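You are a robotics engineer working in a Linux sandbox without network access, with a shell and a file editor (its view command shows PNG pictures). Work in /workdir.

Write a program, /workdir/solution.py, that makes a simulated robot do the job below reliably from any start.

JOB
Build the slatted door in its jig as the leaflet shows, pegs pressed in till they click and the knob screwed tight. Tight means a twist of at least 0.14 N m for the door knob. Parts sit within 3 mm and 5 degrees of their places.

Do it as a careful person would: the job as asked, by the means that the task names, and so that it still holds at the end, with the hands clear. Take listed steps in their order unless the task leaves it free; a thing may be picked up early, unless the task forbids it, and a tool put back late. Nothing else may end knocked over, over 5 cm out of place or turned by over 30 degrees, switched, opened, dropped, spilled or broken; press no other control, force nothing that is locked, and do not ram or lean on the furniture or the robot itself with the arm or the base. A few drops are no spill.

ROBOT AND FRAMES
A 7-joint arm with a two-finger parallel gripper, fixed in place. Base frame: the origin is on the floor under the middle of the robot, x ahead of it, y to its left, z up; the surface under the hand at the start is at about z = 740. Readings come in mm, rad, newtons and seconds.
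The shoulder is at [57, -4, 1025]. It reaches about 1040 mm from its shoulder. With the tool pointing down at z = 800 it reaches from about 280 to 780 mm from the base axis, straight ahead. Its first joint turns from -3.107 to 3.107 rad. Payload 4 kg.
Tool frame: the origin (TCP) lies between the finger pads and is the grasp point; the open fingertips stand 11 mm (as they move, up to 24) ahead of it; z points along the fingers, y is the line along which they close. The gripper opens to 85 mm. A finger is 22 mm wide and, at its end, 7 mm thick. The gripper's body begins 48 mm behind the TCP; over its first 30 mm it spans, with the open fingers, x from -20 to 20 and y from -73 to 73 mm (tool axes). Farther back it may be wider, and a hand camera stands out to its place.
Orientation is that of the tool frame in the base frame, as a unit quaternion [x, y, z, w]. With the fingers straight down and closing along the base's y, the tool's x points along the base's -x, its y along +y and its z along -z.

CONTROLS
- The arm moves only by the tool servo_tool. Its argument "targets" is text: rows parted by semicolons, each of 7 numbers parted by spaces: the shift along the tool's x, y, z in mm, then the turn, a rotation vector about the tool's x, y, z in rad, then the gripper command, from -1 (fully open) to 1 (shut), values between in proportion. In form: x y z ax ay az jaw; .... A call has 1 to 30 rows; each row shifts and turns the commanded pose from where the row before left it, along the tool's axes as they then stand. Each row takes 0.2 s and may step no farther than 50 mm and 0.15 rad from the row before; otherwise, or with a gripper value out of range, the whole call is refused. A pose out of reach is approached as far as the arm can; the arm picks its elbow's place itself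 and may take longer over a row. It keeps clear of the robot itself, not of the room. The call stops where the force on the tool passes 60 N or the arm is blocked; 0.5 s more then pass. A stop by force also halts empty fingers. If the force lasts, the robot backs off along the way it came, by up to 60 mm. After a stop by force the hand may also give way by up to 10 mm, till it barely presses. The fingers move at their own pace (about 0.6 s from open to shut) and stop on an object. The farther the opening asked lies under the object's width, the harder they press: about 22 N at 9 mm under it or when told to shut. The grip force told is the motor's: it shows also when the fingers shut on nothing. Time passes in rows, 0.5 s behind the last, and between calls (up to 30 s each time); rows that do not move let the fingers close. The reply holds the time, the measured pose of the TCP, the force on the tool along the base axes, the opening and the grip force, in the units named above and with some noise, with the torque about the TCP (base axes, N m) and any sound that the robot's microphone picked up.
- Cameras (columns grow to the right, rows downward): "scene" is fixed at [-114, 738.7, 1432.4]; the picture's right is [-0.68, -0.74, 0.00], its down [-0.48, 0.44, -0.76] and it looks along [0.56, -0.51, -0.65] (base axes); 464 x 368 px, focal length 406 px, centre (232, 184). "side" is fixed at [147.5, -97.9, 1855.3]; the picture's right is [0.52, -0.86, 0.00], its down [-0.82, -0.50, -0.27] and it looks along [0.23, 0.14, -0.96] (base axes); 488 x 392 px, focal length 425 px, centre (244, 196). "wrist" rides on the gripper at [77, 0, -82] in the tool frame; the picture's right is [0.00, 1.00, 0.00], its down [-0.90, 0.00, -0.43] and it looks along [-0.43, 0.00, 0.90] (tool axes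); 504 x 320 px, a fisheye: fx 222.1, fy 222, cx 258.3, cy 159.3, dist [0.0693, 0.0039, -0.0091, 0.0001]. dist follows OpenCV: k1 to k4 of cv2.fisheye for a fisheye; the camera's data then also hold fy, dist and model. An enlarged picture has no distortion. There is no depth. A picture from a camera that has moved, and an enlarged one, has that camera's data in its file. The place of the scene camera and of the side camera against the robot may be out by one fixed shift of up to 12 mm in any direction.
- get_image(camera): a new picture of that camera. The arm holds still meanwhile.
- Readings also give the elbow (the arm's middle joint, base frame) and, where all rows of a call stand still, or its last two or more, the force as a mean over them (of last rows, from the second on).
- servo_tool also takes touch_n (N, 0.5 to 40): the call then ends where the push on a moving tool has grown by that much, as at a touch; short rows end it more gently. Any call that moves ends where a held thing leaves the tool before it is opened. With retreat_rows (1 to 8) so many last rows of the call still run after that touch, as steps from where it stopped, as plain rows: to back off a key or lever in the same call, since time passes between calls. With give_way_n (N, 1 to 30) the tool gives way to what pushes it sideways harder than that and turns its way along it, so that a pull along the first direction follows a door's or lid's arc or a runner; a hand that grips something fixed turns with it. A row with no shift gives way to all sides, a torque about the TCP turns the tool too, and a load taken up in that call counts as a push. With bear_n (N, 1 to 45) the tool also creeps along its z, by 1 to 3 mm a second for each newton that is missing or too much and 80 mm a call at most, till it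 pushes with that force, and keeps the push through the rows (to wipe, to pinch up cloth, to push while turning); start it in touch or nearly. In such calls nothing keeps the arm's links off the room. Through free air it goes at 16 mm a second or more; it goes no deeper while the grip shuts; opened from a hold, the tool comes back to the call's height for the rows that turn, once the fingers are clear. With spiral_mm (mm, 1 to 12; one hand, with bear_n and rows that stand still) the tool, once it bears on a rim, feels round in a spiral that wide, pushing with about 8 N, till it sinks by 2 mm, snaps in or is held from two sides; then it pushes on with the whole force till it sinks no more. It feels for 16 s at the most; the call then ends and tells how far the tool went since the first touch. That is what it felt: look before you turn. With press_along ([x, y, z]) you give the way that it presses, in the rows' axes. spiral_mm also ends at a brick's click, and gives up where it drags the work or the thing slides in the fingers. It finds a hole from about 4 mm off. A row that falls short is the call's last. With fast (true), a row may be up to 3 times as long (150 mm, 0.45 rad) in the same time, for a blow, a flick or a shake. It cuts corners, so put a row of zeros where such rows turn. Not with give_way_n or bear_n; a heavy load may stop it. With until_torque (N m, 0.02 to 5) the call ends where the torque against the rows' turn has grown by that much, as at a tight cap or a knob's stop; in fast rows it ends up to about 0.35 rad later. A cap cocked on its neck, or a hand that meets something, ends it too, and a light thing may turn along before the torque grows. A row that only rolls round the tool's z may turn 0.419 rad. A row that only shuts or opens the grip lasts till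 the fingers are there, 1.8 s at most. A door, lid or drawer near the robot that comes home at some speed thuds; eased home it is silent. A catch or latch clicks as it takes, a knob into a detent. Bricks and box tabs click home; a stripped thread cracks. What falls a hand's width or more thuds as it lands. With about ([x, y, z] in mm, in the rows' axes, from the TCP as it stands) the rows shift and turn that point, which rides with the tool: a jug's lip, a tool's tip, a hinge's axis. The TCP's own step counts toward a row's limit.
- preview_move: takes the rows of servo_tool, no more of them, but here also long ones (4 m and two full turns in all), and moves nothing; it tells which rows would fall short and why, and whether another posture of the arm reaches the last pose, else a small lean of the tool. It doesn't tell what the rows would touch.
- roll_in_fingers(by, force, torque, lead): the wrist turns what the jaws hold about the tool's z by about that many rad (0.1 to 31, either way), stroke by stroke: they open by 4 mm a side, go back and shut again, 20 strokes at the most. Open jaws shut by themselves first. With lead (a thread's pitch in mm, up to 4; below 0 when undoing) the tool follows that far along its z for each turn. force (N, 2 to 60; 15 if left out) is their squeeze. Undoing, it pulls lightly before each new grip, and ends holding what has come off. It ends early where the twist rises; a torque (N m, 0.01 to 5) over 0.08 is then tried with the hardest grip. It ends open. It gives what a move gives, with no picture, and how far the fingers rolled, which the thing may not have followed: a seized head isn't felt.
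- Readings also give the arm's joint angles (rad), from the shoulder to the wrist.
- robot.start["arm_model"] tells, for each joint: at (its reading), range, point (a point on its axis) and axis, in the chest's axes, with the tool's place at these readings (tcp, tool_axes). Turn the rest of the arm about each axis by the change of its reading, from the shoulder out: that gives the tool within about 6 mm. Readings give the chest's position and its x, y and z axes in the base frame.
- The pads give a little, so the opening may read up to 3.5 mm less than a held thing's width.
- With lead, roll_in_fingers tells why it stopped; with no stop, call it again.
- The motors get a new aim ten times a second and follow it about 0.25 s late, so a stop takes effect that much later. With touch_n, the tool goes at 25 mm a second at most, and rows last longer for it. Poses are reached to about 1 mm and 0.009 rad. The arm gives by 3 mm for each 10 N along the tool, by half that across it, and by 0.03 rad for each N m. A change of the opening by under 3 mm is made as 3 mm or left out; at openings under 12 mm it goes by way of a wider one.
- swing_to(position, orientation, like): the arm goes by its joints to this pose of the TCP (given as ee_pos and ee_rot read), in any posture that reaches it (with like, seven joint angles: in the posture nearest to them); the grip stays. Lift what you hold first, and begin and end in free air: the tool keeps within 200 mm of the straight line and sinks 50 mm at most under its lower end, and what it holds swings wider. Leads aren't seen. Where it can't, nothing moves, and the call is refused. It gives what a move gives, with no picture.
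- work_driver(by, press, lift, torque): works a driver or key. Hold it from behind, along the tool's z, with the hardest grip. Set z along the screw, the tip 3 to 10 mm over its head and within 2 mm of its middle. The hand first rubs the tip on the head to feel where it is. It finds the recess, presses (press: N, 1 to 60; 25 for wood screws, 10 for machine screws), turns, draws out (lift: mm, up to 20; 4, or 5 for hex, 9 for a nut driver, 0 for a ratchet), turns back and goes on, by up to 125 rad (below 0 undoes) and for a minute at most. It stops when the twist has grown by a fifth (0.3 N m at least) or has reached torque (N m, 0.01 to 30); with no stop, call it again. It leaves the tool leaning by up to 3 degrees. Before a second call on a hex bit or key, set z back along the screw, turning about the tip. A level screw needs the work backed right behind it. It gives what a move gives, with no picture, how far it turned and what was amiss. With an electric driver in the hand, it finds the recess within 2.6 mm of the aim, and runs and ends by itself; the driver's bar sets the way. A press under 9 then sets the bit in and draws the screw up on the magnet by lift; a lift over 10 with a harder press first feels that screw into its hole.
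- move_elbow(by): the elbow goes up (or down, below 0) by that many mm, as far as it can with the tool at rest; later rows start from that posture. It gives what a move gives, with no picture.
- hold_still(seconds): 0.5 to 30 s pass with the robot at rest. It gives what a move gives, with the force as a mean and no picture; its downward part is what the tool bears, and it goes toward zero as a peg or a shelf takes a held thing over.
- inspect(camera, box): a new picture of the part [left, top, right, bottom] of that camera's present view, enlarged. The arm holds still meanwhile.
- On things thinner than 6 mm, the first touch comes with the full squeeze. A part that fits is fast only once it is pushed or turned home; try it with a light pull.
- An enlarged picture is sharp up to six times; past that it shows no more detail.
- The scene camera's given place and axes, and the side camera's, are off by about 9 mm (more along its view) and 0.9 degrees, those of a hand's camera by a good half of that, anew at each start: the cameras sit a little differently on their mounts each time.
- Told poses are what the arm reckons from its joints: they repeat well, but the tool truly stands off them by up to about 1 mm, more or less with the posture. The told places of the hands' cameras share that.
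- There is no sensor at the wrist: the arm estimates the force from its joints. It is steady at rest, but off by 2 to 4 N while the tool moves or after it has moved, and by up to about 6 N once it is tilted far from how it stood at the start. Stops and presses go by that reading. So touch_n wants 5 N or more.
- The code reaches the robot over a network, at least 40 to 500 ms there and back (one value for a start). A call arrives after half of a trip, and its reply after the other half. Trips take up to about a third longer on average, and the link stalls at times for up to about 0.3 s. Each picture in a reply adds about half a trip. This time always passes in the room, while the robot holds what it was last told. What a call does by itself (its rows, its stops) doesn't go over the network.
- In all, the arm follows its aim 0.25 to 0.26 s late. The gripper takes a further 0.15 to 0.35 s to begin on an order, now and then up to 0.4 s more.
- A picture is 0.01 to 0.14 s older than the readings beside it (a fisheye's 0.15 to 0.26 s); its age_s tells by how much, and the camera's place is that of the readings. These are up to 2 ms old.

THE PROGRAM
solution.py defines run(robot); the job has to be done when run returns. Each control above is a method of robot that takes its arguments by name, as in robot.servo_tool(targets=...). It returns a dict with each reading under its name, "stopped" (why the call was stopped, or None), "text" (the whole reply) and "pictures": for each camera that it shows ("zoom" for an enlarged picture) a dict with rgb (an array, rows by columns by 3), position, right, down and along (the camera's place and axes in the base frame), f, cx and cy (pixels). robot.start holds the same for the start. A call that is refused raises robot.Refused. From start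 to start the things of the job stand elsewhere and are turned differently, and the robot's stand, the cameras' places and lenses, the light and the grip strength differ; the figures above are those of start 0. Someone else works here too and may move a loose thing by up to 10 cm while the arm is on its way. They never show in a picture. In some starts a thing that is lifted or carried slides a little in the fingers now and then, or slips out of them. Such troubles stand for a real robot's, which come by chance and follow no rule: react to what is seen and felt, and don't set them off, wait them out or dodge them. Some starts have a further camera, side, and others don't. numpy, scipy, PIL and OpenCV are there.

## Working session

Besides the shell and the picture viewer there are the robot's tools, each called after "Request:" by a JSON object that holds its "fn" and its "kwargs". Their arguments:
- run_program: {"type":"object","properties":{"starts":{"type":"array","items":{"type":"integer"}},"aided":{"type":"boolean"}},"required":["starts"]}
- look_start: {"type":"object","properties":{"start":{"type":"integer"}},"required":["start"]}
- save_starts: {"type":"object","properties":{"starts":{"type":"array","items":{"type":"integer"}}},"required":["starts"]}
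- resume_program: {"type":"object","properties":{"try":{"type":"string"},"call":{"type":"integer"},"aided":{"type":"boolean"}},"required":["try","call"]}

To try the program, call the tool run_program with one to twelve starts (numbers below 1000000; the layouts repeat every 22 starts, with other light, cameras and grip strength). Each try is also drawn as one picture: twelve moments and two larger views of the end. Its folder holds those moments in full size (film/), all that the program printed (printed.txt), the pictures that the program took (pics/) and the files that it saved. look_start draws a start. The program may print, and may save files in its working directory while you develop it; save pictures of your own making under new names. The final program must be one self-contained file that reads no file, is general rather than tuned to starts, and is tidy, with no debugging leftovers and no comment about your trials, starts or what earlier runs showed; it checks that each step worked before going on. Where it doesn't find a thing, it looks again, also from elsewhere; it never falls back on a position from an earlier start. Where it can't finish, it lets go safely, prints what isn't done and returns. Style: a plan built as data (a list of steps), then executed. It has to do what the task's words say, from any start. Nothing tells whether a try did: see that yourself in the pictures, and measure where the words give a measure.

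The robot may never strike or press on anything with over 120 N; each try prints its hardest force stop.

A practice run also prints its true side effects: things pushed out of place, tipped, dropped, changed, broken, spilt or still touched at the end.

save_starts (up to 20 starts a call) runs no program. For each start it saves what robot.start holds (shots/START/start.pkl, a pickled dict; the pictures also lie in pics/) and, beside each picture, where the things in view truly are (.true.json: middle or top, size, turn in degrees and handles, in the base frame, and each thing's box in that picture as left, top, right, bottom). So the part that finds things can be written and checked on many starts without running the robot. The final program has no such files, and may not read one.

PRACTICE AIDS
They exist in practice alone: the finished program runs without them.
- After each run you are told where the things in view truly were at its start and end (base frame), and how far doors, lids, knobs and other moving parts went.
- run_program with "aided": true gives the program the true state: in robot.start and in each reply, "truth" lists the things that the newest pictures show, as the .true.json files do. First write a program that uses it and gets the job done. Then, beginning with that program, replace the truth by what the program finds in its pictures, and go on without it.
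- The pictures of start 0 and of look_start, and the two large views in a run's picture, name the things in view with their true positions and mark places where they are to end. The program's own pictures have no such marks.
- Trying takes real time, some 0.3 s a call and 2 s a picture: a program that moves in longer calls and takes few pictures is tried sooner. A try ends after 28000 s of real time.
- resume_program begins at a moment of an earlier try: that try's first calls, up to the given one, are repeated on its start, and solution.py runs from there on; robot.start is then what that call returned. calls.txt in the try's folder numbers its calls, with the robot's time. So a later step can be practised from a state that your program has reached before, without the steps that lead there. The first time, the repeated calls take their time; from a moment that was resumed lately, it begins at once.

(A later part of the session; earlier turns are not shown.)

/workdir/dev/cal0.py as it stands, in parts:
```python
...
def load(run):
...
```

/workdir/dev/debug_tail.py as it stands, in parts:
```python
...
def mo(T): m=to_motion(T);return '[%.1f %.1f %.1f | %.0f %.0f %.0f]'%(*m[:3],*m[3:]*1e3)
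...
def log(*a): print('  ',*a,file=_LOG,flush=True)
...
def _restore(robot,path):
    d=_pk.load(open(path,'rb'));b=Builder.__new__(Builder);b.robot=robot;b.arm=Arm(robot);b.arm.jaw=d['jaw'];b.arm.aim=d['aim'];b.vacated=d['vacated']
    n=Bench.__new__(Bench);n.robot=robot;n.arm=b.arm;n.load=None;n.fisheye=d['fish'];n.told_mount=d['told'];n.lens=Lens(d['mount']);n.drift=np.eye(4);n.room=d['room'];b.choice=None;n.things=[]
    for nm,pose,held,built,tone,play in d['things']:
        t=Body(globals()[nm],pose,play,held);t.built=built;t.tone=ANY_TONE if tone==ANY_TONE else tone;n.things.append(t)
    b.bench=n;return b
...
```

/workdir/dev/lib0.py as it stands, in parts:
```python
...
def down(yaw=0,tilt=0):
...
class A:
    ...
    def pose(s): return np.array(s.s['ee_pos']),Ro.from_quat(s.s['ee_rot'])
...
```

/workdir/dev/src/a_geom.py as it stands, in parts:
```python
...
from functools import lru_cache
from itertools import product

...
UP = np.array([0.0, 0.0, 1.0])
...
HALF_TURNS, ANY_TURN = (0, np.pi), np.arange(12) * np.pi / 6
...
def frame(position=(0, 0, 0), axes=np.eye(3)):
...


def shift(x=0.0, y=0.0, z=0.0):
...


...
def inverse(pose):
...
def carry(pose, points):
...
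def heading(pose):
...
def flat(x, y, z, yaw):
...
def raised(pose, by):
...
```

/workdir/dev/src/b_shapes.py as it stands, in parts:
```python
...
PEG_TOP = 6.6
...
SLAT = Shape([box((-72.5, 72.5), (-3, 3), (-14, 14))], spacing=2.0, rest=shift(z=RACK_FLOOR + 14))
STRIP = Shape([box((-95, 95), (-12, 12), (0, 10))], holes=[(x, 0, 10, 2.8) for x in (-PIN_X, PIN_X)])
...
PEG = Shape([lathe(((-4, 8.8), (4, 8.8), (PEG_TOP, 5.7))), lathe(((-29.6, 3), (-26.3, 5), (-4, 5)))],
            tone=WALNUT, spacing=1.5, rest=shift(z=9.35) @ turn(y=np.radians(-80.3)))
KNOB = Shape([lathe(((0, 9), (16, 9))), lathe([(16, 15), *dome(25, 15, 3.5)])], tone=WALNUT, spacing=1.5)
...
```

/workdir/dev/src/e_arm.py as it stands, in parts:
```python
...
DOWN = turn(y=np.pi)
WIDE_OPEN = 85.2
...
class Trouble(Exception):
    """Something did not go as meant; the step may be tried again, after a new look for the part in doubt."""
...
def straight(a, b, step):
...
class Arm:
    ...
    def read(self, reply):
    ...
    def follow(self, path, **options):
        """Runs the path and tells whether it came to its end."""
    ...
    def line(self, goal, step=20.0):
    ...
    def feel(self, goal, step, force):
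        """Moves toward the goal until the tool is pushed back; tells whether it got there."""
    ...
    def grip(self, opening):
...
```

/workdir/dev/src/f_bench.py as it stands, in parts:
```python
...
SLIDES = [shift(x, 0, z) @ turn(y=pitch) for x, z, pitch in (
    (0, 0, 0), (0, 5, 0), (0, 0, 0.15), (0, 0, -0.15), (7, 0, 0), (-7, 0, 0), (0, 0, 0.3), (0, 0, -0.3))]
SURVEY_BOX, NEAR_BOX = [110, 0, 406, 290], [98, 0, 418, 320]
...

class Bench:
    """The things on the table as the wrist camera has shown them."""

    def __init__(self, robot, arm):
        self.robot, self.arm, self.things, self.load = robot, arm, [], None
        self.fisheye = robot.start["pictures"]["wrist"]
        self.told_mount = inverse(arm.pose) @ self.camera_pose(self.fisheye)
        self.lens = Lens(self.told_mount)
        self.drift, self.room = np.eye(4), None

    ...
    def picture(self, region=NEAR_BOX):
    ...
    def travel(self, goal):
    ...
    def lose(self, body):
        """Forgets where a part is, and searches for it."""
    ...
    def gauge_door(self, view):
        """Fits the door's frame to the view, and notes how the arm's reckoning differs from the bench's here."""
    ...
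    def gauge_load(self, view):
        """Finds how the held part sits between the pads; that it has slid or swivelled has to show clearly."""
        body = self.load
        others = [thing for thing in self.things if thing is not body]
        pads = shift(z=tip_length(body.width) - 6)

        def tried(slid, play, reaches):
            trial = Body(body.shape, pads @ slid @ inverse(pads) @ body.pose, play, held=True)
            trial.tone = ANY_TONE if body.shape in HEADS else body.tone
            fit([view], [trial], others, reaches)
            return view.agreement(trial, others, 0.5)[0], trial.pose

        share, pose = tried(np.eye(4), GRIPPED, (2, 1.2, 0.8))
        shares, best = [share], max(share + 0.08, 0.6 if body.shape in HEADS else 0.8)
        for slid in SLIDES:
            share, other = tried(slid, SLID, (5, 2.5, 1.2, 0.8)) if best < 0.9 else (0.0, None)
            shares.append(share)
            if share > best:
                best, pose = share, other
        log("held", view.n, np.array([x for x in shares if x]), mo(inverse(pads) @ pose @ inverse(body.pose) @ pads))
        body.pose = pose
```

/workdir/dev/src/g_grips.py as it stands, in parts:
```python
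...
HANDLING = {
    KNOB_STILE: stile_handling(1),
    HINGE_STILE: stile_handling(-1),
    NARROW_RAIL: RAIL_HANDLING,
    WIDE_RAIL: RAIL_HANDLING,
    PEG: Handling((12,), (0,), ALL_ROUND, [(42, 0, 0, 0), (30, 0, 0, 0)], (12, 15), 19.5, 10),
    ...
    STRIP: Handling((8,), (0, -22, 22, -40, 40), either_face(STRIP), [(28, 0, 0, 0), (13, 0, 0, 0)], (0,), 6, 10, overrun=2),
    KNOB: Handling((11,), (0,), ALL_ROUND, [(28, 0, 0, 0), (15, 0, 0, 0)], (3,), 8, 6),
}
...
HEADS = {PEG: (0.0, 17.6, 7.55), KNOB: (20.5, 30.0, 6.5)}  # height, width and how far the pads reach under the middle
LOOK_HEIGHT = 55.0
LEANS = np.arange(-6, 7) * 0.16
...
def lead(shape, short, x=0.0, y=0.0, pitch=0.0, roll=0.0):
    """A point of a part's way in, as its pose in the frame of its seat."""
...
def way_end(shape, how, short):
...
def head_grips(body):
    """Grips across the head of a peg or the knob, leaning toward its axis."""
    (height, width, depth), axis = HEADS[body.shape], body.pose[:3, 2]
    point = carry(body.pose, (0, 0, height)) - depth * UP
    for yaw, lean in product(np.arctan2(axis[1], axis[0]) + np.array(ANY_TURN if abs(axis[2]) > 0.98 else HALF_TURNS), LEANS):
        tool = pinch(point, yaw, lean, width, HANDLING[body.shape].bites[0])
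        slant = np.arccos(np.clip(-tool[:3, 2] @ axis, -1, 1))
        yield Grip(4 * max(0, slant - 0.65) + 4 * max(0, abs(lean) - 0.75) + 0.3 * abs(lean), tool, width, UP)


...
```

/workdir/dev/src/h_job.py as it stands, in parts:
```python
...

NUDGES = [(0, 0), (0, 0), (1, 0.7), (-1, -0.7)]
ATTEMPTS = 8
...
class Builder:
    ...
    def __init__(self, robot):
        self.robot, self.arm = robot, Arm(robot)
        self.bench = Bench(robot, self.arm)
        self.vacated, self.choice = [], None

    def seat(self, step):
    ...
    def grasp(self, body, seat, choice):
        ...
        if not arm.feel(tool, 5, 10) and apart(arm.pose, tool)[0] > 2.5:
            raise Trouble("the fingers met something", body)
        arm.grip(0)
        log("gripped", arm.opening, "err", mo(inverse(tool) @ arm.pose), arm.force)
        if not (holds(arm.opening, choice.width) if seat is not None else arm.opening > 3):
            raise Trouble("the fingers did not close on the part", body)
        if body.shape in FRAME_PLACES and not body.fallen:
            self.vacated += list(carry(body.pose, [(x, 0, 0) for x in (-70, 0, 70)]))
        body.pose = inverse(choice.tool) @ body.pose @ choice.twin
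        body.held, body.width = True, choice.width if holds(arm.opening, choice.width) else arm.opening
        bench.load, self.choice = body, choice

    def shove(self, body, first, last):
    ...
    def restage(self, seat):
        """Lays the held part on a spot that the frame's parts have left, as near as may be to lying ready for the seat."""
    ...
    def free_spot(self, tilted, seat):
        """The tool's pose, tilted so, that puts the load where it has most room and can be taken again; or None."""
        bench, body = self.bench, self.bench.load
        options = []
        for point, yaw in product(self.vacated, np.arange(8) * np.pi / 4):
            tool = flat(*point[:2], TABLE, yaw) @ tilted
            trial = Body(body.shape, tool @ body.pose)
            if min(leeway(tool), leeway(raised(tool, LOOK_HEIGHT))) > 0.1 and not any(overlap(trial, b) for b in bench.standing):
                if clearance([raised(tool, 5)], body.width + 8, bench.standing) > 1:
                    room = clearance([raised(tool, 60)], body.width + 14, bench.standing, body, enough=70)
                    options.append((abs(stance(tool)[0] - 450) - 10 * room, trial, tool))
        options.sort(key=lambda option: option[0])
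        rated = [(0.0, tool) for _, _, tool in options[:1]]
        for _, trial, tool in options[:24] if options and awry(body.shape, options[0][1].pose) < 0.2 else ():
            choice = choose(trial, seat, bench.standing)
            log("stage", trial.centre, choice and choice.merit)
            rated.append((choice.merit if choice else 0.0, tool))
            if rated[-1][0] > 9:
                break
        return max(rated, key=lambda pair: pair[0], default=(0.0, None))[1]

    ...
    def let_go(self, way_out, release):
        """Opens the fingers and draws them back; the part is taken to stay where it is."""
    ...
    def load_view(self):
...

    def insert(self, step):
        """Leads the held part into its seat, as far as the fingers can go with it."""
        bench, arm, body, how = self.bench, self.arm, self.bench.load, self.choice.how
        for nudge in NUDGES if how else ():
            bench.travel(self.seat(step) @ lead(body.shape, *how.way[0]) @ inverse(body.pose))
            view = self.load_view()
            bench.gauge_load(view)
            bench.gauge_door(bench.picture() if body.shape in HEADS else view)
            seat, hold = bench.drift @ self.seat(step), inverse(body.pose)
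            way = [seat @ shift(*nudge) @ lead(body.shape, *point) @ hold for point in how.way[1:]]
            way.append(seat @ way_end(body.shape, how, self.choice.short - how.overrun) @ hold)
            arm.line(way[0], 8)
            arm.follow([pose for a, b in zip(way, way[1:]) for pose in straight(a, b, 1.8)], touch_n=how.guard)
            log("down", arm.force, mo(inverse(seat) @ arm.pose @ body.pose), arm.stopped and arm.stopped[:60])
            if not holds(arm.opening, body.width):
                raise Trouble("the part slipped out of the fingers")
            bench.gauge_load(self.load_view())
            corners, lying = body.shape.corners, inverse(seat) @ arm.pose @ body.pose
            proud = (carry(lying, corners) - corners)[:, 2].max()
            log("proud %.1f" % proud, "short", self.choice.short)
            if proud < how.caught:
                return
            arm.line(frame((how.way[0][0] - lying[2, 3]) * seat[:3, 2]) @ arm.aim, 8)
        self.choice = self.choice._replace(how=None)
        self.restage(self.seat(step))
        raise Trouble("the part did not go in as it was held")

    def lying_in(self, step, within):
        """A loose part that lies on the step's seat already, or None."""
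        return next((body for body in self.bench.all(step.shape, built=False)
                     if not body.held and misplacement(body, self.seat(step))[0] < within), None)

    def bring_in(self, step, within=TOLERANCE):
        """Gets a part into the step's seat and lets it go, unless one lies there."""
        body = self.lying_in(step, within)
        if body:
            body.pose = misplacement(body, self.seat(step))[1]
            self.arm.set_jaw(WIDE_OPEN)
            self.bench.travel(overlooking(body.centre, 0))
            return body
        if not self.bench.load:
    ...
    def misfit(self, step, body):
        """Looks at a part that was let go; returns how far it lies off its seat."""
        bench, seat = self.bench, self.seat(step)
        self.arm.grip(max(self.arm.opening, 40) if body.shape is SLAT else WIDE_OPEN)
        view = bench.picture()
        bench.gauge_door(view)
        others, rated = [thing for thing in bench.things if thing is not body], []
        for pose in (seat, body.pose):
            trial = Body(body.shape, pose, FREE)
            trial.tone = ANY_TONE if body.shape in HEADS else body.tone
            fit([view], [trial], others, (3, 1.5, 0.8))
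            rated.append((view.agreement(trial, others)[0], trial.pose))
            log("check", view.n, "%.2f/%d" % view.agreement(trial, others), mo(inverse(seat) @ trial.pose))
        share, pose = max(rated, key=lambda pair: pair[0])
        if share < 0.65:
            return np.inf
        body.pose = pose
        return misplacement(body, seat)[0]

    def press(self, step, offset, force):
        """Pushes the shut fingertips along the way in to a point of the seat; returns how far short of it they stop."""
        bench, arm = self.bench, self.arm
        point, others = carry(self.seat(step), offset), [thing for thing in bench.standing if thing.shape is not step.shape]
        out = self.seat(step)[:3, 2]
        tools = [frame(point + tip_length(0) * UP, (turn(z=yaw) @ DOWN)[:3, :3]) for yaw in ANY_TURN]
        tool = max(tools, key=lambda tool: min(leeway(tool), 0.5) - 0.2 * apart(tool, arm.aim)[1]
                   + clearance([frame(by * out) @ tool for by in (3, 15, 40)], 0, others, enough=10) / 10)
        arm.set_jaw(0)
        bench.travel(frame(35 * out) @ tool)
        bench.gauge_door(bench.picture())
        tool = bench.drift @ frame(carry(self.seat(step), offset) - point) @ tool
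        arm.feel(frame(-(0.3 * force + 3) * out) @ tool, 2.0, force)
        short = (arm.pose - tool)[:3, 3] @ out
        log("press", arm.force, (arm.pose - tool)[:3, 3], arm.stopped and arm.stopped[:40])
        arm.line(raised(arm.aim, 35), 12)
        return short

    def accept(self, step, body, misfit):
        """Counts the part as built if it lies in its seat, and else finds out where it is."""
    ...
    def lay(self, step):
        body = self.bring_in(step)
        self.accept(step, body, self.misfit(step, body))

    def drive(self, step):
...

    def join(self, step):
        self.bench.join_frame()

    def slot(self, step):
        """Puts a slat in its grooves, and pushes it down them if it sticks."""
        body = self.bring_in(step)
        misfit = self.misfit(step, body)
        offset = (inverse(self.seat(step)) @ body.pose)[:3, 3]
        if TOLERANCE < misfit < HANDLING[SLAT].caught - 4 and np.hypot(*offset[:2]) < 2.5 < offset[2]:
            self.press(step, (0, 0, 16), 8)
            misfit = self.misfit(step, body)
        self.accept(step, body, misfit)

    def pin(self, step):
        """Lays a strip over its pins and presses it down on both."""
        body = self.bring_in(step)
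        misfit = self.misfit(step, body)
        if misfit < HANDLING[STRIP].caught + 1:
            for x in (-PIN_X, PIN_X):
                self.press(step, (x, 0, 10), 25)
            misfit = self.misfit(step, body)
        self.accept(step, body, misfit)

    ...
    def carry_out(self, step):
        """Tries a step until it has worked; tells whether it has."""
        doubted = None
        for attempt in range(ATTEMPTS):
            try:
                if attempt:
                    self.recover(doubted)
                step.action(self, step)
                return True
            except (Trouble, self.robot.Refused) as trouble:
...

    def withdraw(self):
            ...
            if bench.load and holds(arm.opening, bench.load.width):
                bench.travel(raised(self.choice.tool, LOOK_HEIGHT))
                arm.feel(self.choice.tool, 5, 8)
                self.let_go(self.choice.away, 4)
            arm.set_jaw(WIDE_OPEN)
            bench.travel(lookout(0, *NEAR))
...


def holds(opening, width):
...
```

```bash
cd /workdir; python3 - <<'E'
p='dev/src/h_job.py';s=open(p).read()
def rep(a,b):
    global s
    assert s.count(a)==1,(s.count(a),a);s=s.replace(a,b)
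rep('''NUDGES = [(0, 0), (0, 0), (1, 0.7), (-1, -0.7)]''','''NUDGES = [(0, 0), (0, 0), (1, 0.7), (-1, -0.7), (1, -0.7), (-1, 0.7)]''')
rep('''        self.vacated, self.choice = [], None
''','''        self.vacated, self.nudges = [], None
        self.choice = self.origin = None  # how the load was taken, and where it lay
''')
rep('''        body.pose = inverse(choice.tool) @ body.pose @ choice.twin
        body.held, body.width = True, choice.width if holds(arm.opening, choice.width) else arm.opening
        bench.load, self.choice = body, choice
''','''        bench.load, self.choice, self.origin = body, choice._replace(tool=tool), body.pose
        body.pose = inverse(choice.tool) @ body.pose @ choice.twin
        body.held, body.width = True, choice.width if holds(arm.opening, choice.width) else arm.opening

    def put_back(self):
        """Sets the held part down where it was taken from."""
        body, choice = self.bench.load, self.choice
        self.bench.travel(frame(LOOK_HEIGHT * choice.away) @ choice.tool)
        self.arm.feel(choice.tool, 3, 20)
        self.let_go(choice.away, choice.spare)
        body.pose = self.origin
''')
rep("if rated[-1][0] > 9:","if rated[-1][0] > 8.5:")
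old=s[s.index('    def insert(self, step):'):s.index('    def lying_in(')]
rep(old,'''    def insert(self, step):
        """Leads the held part into its seat, as far as the fingers can go with it; if it won't go, it is set down."""
        body = self.bench.load
        for _ in range(0 if self.choice.how is None else 1 if edge_on(body) else 4):
            if self.lead_in(step, next(self.nudges)):
                return
        self.choice = self.choice._replace(how=None)
        if body.shape is SLAT and not body.fallen:
            self.put_back()
        else:
            self.restage(self.seat(step))
        raise Trouble("the part did not go in as it was held")

    def lead_in(self, step, nudge):
        """One try at the way in; tells whether the seat has the part, and else draws it out again."""
        bench, arm, body, how = self.bench, self.arm, self.bench.load, self.choice.how
        bench.travel(self.seat(step) @ lead(body.shape, *how.way[0]) @ inverse(body.pose))
        view = self.load_view()
        bench.gauge_load(view)
        bench.gauge_door(bench.picture() if body.shape in HEADS else view)
        seat, hold = bench.drift @ self.seat(step), inverse(body.pose)
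        way = [seat @ shift(*nudge) @ lead(body.shape, *point) @ hold for point in how.way[1:]]
        way.append(seat @ way_end(body.shape, how, self.choice.short - how.overrun) @ hold)
        arm.line(way[0], 8)
        arm.follow([pose for a, b in zip(way, way[1:]) for pose in straight(a, b, 1.8)], touch_n=how.guard)
        log("down", arm.force, mo(inverse(seat) @ arm.pose @ body.pose), arm.stopped and arm.stopped[:60])
        if body.shape is KNOB and (inverse(seat) @ arm.pose @ body.pose)[2, 3] > how.caught - 1:
            arm.follow([arm.aim] * 3, bear_n=8, spiral_mm=3)
            log("spiral", arm.force, mo(inverse(seat) @ arm.pose @ body.pose))
        if not holds(arm.opening, body.width):
            raise Trouble("the part slipped out of the fingers")
        bench.gauge_load(self.load_view())
        corners, lying = body.shape.corners, inverse(seat) @ arm.pose @ body.pose
        proud = (carry(lying, corners) - corners)[:, 2].max()
        log("proud %.1f" % proud, "short", self.choice.short)
        if proud < (self.choice.short + 2.4 if edge_on(body) else how.caught):
            return True
        arm.line(frame((how.way[0][0] - lying[2, 3]) * seat[:3, 2]) @ arm.aim, 8)
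        return False

''')
rep('''        self.arm.grip(max(self.arm.opening, 40) if body.shape is SLAT else WIDE_OPEN)
''','''        if body.shape is SLAT:
            bench.travel(flat(*seat[:3, 3] + 85 * UP, heading(self.arm.aim @ DOWN)) @ DOWN)
        self.arm.grip(WIDE_OPEN)
''')
rep('''    def press(self, step, offset, force):
        """Pushes the shut fingertips along the way in to a point of the seat; returns how far short of it they stop."""''',
'''    def press(self, step, offset, depth, force):
        """Aims the shut fingertips so deep past a point of the seat; returns how far short of the point they stop."""''')
rep("arm.feel(frame(-(0.3 * force + 3) * out) @ tool, 2.0, force)","arm.feel(frame(-depth * out) @ tool, 2.0, force)")
old=s[s.index('        body = self.bring_in(step)\n        misfit = self.misfit(step, body)\n        if misfit > HANDLING[PEG]'):s.index('    def join(')]
rep(old,'''        within = HANDLING[PEG].caught + 2
        body = self.bring_in(step, within)
        if self.misfit(step, body) > within:
            self.bench.lose(body)
            body = self.lying_in(step, within)
            if not body:
                raise Trouble("the peg does not stand in its hole")
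        self.arm.heard = ""
        for depth in (16, 23):
            short = self.press(step, (0, 0, PEG_TOP), depth, 40)
            if "snap" in self.arm.heard:
                break
        if not -4 < short < (2.5 if "snap" in self.arm.heard else 1.0):
            raise Trouble("the peg did not click home", body)
        body.pose = self.seat(step)
        self.accept(step, body, 0.0)

''')
rep("self.press(step, (0, 0, 16), 8)","self.press(step, (0, 0, 16), 5, 8)")
rep('''        body = self.bring_in(step)
        misfit = self.misfit(step, body)
        if misfit < HANDLING[STRIP].caught + 1:''','''        within = HANDLING[STRIP].caught + 1
        body = self.bring_in(step, within)
        misfit = self.misfit(step, body)
        if misfit < within:''')
rep("self.press(step, (x, 0, 10), 25)","self.press(step, (x, 0, 10), 9, 25)")
rep('''        doubted = None
        for attempt''','''        doubted, self.nudges = None, cycle(NUDGES)
        for attempt''')
rep('''                bench.travel(raised(self.choice.tool, LOOK_HEIGHT))
                arm.feel(self.choice.tool, 5, 8)
                self.let_go(self.choice.away, 4)
''','''                self.put_back()
''')
open(p,'w').write(s)

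p='dev/src/a_geom.py';s=open(p).read()
rep("from itertools import product","from itertools import cycle, product")
open(p,'w').write(s)

p='dev/src/f_bench.py';s=open(p).read()
rep("(0, 0, 0), (0, 5, 0), (0, 0, 0.15), (0, 0, -0.15), (7, 0, 0), (-7, 0, 0), (0, 0, 0.3), (0, 0, -0.3))]",
    "(0, 0, 0), (0, 5, 0), (0, 12, 0), (0, 0, 0.15), (0, 0, -0.15), (7, 0, 0), (-7, 0, 0), (0, 0, 0.3), (0, 0, -0.3))]")
rep("        for slid in SLIDES:\n","        for slid in () if edge_on(body) else SLIDES:\n")
rep('''class Bench:
''','''def edge_on(load):
    """Whether the load is a slat held by its faces, of which the camera sees too little to tell how it has slid."""
    return load.shape is SLAT and abs(load.pose[1, 1]) > 0.9


class Bench:
''')
open(p,'w').write(s)

p='dev/src/g_grips.py';s=open(p).read()
rep('''    for yaw, lean in product(np.arctan2(axis[1], axis[0]) + np.array(ANY_TURN if abs(axis[2]) > 0.98 else HALF_TURNS), LEANS):''',
'''    yaws = ANY_TURN if abs(axis[2]) > 0.98 else np.arctan2(axis[1], axis[0]) + np.array(HALF_TURNS)
    for yaw, lean in product(yaws, LEANS):''')
rep("(3,), 8, 6),","(3,), 8, 8),")
open(p,'w').write(s)
p='dev/debug_tail.py';s=open(p).read()
rep("b.choice=None;","b.choice=b.origin=None;b.nudges=cycle(NUDGES);")
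open(p,'w').write(s)
E
cat dev/t_knob.py; grep -n "STEP 19\|STEP 16\|STEP 10" runs/020_start[02347]/log.txt
```

```text
def run(robot):
    cv2.setNumThreads(1)
    robot=_Count(robot)
    b=_restore(robot,'/workdir/runs/014_start1/state18.pkl');step=PLAN[18];arm=b.arm;bench=b.bench
    k=bench.all(KNOB)[0];k.pose=flat(*k.pose[:2,3],740,0)
    b.fetch(step);body=bench.load
    seat=b.seat(step)
    # spin so that the wrist has the longest way
    opts=[(posture(seat@lead(KNOB,28)@turn(z=a)@inverse(body.pose))[6],a) for a in np.arange(0,6.28,.1)]
    for q,a in opts[:3]: log(q,a)
    t=seat@lead(KNOB,28)@inverse(body.pose);d=posture(t@turn(z=.1))[6]-posture(t)[6];log('dq',d)
    q,a=min(opts,key=lambda o:abs(o[0]+np.sign(d)*2.6))
    body.pose=body.pose@turn(z=-a)
    seat=b.insert(step)
    log('CALL',robot.n)
    def st(tag,r): log(tag,mo(inverse(seat)@arm.pose@body.pose),'F',arm.force,'M',r['moment'],'q',r['joint angles'] if 'joint angles' in r else list(r.keys()),arm.opening)
    for i in range(3):
        r=robot.servo_tool(targets=';'.join(['0 0 0 0 0 0.4 1']*4),bear_n=5,until_torque=0.3,about=[float(x) for x in body.pose[:3,3]]);arm.read(r);st('turn',r)
    arm.aim=arm.pose
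    bench.close_up(carry(arm.pose,body.centre),90)
    log('CALL',robot.n)
    ok=arm.feel(raised(arm.pose,3),0.5,6);log('pull',ok,arm.force,mo(inverse(seat)@arm.pose@body.pose))
    print('END',robot.n)
runs/020_start0/log.txt:244:   STEP 10 put in slat 1 call 247 t 509.3 real 802
runs/020_start0/log.txt:350:   STEP 16 put in slat 7 call 358 t 737.0 real 1274
runs/020_start0/log.txt:416:   STEP 19 screw on the knob call 424 t 859.4 real 1538
runs/020_start2/log.txt:225:   STEP 10 put in slat 1 call 206 t 460.7 real 729
runs/020_start2/log.txt:322:   STEP 16 put in slat 7 call 305 t 669.9 real 1163
runs/020_start2/log.txt:388:   STEP 19 screw on the knob call 372 t 812.5 real 1477
runs/020_start3/log.txt:232:   STEP 10 put in slat 1 call 221 t 460.7 real 698
runs/020_start3/log.txt:333:   STEP 16 put in slat 7 call 327 t 684.8 real 1150
runs/020_start3/log.txt:399:   STEP 19 screw on the knob call 393 t 812.9 real 1414
runs/020_start4/log.txt:221:   STEP 10 put in slat 1 call 224 t 518.8 real 808
runs/020_start4/log.txt:317:   STEP 16 put in slat 7 call 326 t 750.2 real 1253
runs/020_start4/log.txt:426:   STEP 19 screw on the knob call 422 t 945.2 real 1711
runs/020_start7/log.txt:219:   STEP 10 put in slat 1 call 207 t 441.0 real 661
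runs/020_start7/log.txt:315:   STEP 16 put in slat 7 call 303 t 622.1 real 1050
runs/020_start7/log.txt:381:   STEP 19 screw on the knob call 371 t 753.7 real 1313
```

```bash
cd /workdir; ls; ls dev dev/src; wc -l dev/src/*.py; cat dev/build.sh
```

```text
__pycache__
dev
pics
runs
shots
solution.py
start0
v
dev:
build.sh
c_try.py
c_vision_020.py
cal0.npy
cal0.py
core.py
dd.py
debug_tail.py
dims.py
e1.py
e2.py
e3.py
e4.py
e5.py
fall0.pkl
fall1.pkl
lib0.py
m.py
mont.py
old_g_job.py
ortho.py
p1.py
p10.py
p2.py
p3.py
p4.py
p5.py
p6.py
p7.py
p8.py
p9.py
q1.py
q10.py
q11.py
q12.py
q2.py
q3.py
q4.py
q5.py
q6.py
q7.py
q8.py
q9.py
s0.pkl
src
src_018
t1.py
t2.py
t3.py
t4.py
t_drop.py
t_knob.py
t_land.py
t_run.py
t_survey.py
t_wind.py
u1.py
u2.py
u3.py
u4.py
u5.py
u6.py
u7.py
u8.py
u9.py
w1.py
w2.py
w3.py
w4.py
w5.py
w6.py
w7.py
w8.py
x_base.py

dev/src:
a_geom.py
b_shapes.py
c_vision.py
d_find.py
e_arm.py
f_bench.py
g_grips.py
h_job.py
   91 dev/src/a_geom.py
  193 dev/src/b_shapes.py
  183 dev/src/c_vision.py
  222 dev/src/d_find.py
  197 dev/src/e_arm.py
  289 dev/src/f_bench.py
  181 dev/src/g_grips.py
  430 dev/src/h_job.py
 1786 total
#!/bin/sh
# build.sh [extra files appended]
cd /workdir && cat dev/src/[a-z]_*.py "$@" > solution.py && python3 -m py_compile solution.py && wc -l solution.py
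```

```bash
cd /workdir; cat dev/src/a_geom.py dev/src/b_shapes.py
```

```text
"""Builds the slatted door in its jig.

Every thing on the table has a model made of convex pieces.  The wrist camera is calibrated against
the fingers and the parts, and the models are fitted to the edges in its pictures.  The same models
tell which grips and ways are clear.  The job itself is the list PLAN near the end of this file.
Lengths are in mm, angles in rad and forces in N.
"""
from collections import namedtuple
from functools import lru_cache
from itertools import cycle, product

import cv2
import numpy as np
from scipy.spatial import ConvexHull
from scipy.spatial.transform import Rotation

# ---------------------------------------------------------------- geometry

UP = np.array([0.0, 0.0, 1.0])
TABLE = 740.0
HALF_TURNS, ANY_TURN = (0, np.pi), np.arange(12) * np.pi / 6


def unit(v):
    return v / np.maximum(np.linalg.norm(v, axis=-1, keepdims=True), 1e-9)


def dot(a, b):
    return (a * b).sum(-1)


def wrap(angle):
    return (angle + np.pi) % (2 * np.pi) - np.pi


def frame(position=(0, 0, 0), axes=np.eye(3)):
    pose = np.eye(4)
    pose[:3, :3], pose[:3, 3] = axes, position
    return pose


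def shift(x=0.0, y=0.0, z=0.0):
    return frame((x, y, z))


def turn(x=0.0, y=0.0, z=0.0):
    return frame(axes=Rotation.from_rotvec([x, y, z]).as_matrix())


def inverse(pose):
    return frame(-pose[:3, :3].T @ pose[:3, 3], pose[:3, :3].T)


def carry(pose, points):
    return np.asarray(points, float) @ pose[:3, :3].T + pose[:3, 3]


def to_pose(motion):
    return shift(*motion[:3]) @ turn(*motion[3:])


def to_motion(pose):
    return np.r_[pose[:3, 3], Rotation.from_matrix(pose[:3, :3]).as_rotvec()]


def apart(a, b):
    """The distance and the angle between two poses."""
    motion = to_motion(inverse(a) @ b)
    return np.linalg.norm(motion[:3]), np.linalg.norm(motion[3:])


def alike(a, b, distance, angle):
    return bool(np.less(apart(a, b), (distance, angle)).all())


def between(a, b, share):
    return a @ to_pose(to_motion(inverse(a) @ b) * share)


def heading(pose):
    return np.arctan2(pose[1, 0], pose[0, 0])


def flat(x, y, z, yaw):
    return shift(x, y, z) @ turn(z=yaw)


def raised(pose, by):
    return shift(z=by) @ pose


# ---------------------------------------------------------------- models of the things

# Mixes of red, green and blue in which a thing is brighter than what lies around it.
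PALE, BROWN, WALNUT, DARK = (0.5, 0.5, 0), (1.3, -0.9, 0), (1.2, -1.2, 0), (-0.35, -0.45, -0.2)
RUDDY, ANY_TONE = "the ratio of red to green", "any change of colour"


def box(xs, ys, zs):
    return np.array(list(product(xs, ys, zs)), float)


def lathe(profile, at=(0, 0, 0), sides=24):
    """A solid round the z axis, from pairs of height and radius."""
    angles = np.arange(sides) * 2 * np.pi / sides
    return np.array([(r * np.cos(a), r * np.sin(a), z) for z, r in profile for a in angles]) + at


def dome(z, radius, height):
    return [(z + height * (1 - share ** 2), radius * share) for share in (1, 0.85, 0.68, 0.5, 0.3, 0.1)]


class Shape:
    """Convex pieces, with samples along their edges; plain pieces only hide and obstruct."""

    def __init__(self, pieces, plain=(), holes=(), tone=PALE, spacing=3.0, rest=np.eye(4)):
        self.pieces, self.plain, self.holes, self.tone, self.rest = pieces, plain, holes, tone, rest
        hulls = [ConvexHull(piece) for piece in (*pieces, *plain)]
        planes = [np.unique(hull.equations.round(5), axis=0) for hull in hulls]
        self.planes = np.vstack(planes)
        self.firsts = np.cumsum([0] + [len(p) for p in planes[:-1]])
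        self.corners = np.vstack([hull.points[hull.vertices] for hull in hulls])
        self.low, self.high = self.corners.min(0), self.corners.max(0)
        self.middle, self.radius = (self.low + self.high) / 2, np.linalg.norm(self.high - self.low) / 2
        edges = [self.open_edges(hull, spacing) for hull in hulls]
        outline, _, first, second = np.vstack(edges).transpose(1, 0, 2)
        cell = np.where(np.linalg.norm(outline, axis=1, keepdims=True) < 60, 4, 12)
        sparse = np.unique(np.c_[outline // cell, cell], axis=0, return_index=True)[1]
        self.outline, self.core = outline[sparse], (outline - 3 * unit(first + second))[sparse]
        self.edges = np.vstack(edges[:len(pieces)] + [self.rim(*hole) for hole in holes])

    def open_edges(self, hull, spacing):
        """Rows of point, direction and the two face normals, where no other piece covers the edge."""
        rows = []
        for i, k in product(range(len(hull.simplices)), range(3)):
            j = hull.neighbors[i, k]
            first, second = hull.equations[[i, j], :3]
            if j > i and first @ second < 0.9999:
                a, b = hull.points[np.delete(hull.simplices[i], k)]
                count = max(1, round(np.linalg.norm(b - a) / spacing))
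                rows += [(a + (b - a) * (n + 0.5) / count, unit(b - a), first, second) for n in range(count)]
        rows = np.array(rows)
        points, _, first, second = rows.transpose(1, 0, 2)
        for face, other in ((first, second), (second, first)):
            rows[self.gap(points + 0.1 * face - 0.2 * self.outward(face, other)) < 0, 1] = 0
        return rows[rows[:, 1].any(1)]

    @staticmethod
    def rim(x, y, z, radius):
        """The edge between a hole's chamfer and its bore."""
        angles = np.arange(20) * np.pi / 10
        out = np.c_[np.cos(angles), np.sin(angles), 0 * angles]
        return np.stack([(x, y, z - 1.2) + radius * out, np.cross(UP, out), unit(UP - 0.5 * out), -out], 1)

    @staticmethod
    def outward(face, other):
        """The direction in a face that leads out over its edge with the other face."""
        return unit(other - dot(face, other)[:, None] * face)

    def gap(self, points):
        """How far the points lie outside the shape, at the least."""
        heights = points @ self.planes[:, :3].T + self.planes[:, 3]
        return np.maximum.reduceat(heights, self.firsts, axis=-1).min(-1)

    def hides(self, eye, points):
        start = self.planes[:, :3] @ eye + self.planes[:, 3]
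        rise = (points - eye) @ self.planes[:, :3].T + 1e-9
        meet = -start / rise
        enter = np.maximum.reduceat(np.where(rise < 0, meet, 0), self.firsts, axis=1)
        leave = np.minimum.reduceat(np.where(rise > 0, meet, 1), self.firsts, axis=1)
        return ((enter > 0) & (enter < np.minimum(leave, 1))).any(1)


# The door's frame has x along the stiles, y from the knob side to the hinge side and z up from the jig's floor.
THICKNESS = 30.0
STILE_Y, NARROW_X, WIDE_X = 87.0, -121.0, 116.0
MIDDLE_X, SLAT_PITCH, SLAT_Z, SLANT = -5.0, 26.15, 17.5, np.radians(50)
PIN_X, PIN_Y, STUD_Y = 66.0, 10.0, -12.0
JIG_FLOOR, FENCE, RACK_FLOOR = 12.0, 10.0, 8.0
PEG_TOP = 6.6


def stile_shape(side):
    """A stile with its grooves toward side * y."""
    def groove(k, z):
        return MIDDLE_X + k * SLAT_PITCH + (z - SLAT_Z) / np.tan(SLANT)

    half = 3.5 / np.sin(SLANT)
    teeth = [np.array([(x, side * y, z) for y in (14, 22) for z in (7, THICKNESS)
                       for x in (groove(k, z) + half if k > -4 else -101, groove(k + 1, z) - half if k < 3 else 91)])
             for k in range(-4, 4)]
    body = [box((-101, 91), (-22 * side, 14 * side), (7, THICKNESS)), box((-101, 91), (-22, 22), (0, 7)),
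            box((-141, -101), (-22, 22), (0, 15)), box((91, 141), (-22, 22), (0, 15))]
    metal = [lathe(((30, 2.6), (39, 2.6)), (MIDDLE_X + x, side * PIN_Y, 0), 6) for x in (-PIN_X, PIN_X)]
    if side > 0:
        metal.append(lathe(((30, 3.2), (41, 3.2)), (MIDDLE_X, STUD_Y, 0), 6))
    else:
        metal += [box(xs, (22, 28), (14, 31.5)) for xs in ((-85, -45), (44, 84))]
    return Shape(body + teeth, metal, [(x, 0, 15, 5.2) for x in (NARROW_X, WIDE_X)])


def rail_shape(width):
    ys = (-width / 2, width / 2)
    return Shape([box((-109, 109), ys, (15, THICKNESS)), box((-64.7, 64.7), ys, (0, 15))],
                 holes=[(x, 0, THICKNESS, 5.2) for x in (-STILE_Y, STILE_Y)])


def jig_shape():
    fences = [box((142 * s, 158.4 * s), (-130, 130), (0, FENCE)) for s in (-1, 1)]
    fences += [box((-142, 142), (110 * s, 130 * s), (0, FENCE)) for s in (-1, 1)]
    board, panel = box((-158.4, 158.4), (-130, 130), (-JIG_FLOOR, 0)), box((-99.5, 89.5), (-63.5, 63.5), (0, 4))
    return Shape(fences, [board, panel], tone=BROWN, spacing=4.0, rest=shift(z=JIG_FLOOR))


def joined(places):
    """One shape from several, each at its place."""
    return Shape([carry(pose, piece) for shape, pose in places.items() for piece in shape.pieces],
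                 [carry(pose, piece) for shape, pose in places.items() for piece in shape.plain])


@lru_cache(maxsize=None)
def hand_shape(opening):
    """The gripper in the tool's frame, its bulky parts with a margin; the pads' facings are matched."""
    inner, tip = opening / 2, tip_length(opening)
    outline = ((11, 37.5), (11, 6), (10.2, 3.4), (8.2, 1.2), (5.5, 0.5))
    facings, links = [], []
    for s in (-1, 1):
        facings.append(np.vstack([box((-x, x), (s * inner, s * (inner + 1.4)), (tip - back,)) for x, back in outline]))
        links.append(np.vstack([box((-x, x), (s * (inner + 1.6), s * (inner + 7)), (tip - back,)) for x, back in outline]))
        links.append(np.vstack([box((-7.5, 7.5), (s * (inner + 7), s * (inner + out)), (tip - back,))
                                for back, out in ((6, 9), (10, 13), (34, 15))]))
        links.append(np.vstack([box((-14, 14), (s * (inner + 5), s * (inner + 20)), (tip - 34,)),
                                box((-19.5, 19.5), (s * (inner + 1), s * (inner + 34)), (tip - 48,)),
                                box((-19.5, 19.5), (s * 10, s * max(66, inner + 31)), (-60, -85))]))
    palm = [box((-20, 20), (-40, 40), (-48, -80)), lathe(((-68, 42), (-150, 46)), sides=12)]
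    wrist = lathe(((-150, 52), (-360, 56)), sides=12)
    fittings = [carry(shift(83, 0, -94) @ turn(y=-0.44), box(*[(-19, 19)] * 3)), box((35, 80), (-14, 14), (-98, -138)),
                box((35, 84), (-52, 52), (-138, -188)), box((-62, -35), (-26, 26), (-112, -160))]
    return Shape(facings, links + palm + [wrist] + fittings, tone=DARK, spacing=1.5)


def tip_length(opening):
    """How far the fingertips stand ahead of the tool's origin."""
    return np.sqrt(57.5 ** 2 - (opening / 2 - 5.6) ** 2) - 33.0


KNOB_STILE, HINGE_STILE = stile_shape(1), stile_shape(-1)
NARROW_RAIL, WIDE_RAIL = rail_shape(40), rail_shape(50)
SLAT = Shape([box((-72.5, 72.5), (-3, 3), (-14, 14))], spacing=2.0, rest=shift(z=RACK_FLOOR + 14))
STRIP = Shape([box((-95, 95), (-12, 12), (0, 10))], holes=[(x, 0, 10, 2.8) for x in (-PIN_X, PIN_X)])
# A peg's origin is the middle of its head's round wall, and its z runs from the tip to the head.
PEG = Shape([lathe(((-4, 8.8), (4, 8.8), (PEG_TOP, 5.7))), lathe(((-29.6, 3), (-26.3, 5), (-4, 5)))],
            tone=WALNUT, spacing=1.5, rest=shift(z=9.35) @ turn(y=np.radians(-80.3)))
KNOB = Shape([lathe(((0, 9), (16, 9))), lathe([(16, 15), *dome(25, 15, 3.5)])], tone=WALNUT, spacing=1.5)
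BLOCK = Shape([box((-46.5, 46.5), (-41, 41), (0, 20))], holes=[(x, y, 20, 5.2) for x in (-24, 24) for y in (-22, 22)])
RACK = Shape([box((-122, 122), (-41, 41), (0, 18))], tone=BROWN)
LEAFLET = Shape([np.array([(x, y, z) for x in (-211, 211) for y, z in ((0, 0), (151, 260), (195, 0))])], spacing=8.0)
JIG = jig_shape()
FRAME_PLACES = {KNOB_STILE: shift(y=-STILE_Y), HINGE_STILE: shift(y=STILE_Y),
                NARROW_RAIL: flat(NARROW_X, 0, 0, np.pi / 2), WIDE_RAIL: flat(WIDE_X, 0, 0, -np.pi / 2)}
FRAME = joined(FRAME_PLACES)


class Body:
    """A thing and its pose; while it is held, that is its pose in the tool's frame."""

    def __init__(self, shape, pose, play=(20, 20, 0.5, 0.002, 0.002, 0.2), held=False):
        self.shape, self.pose, self.tone = shape, pose, shape.tone
        self.play, self.held, self.built, self.fallen, self.width = play, held, False, False, None

    def at(self, tool):
        return tool @ self.pose if self.held else self.pose

    def double(self):
        """A like body, to try a fit on."""
        other = Body(self.shape, self.pose, self.play)
        other.tone = self.tone
        return other

    @property
    def centre(self):
        return carry(self.pose, self.shape.middle)
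```

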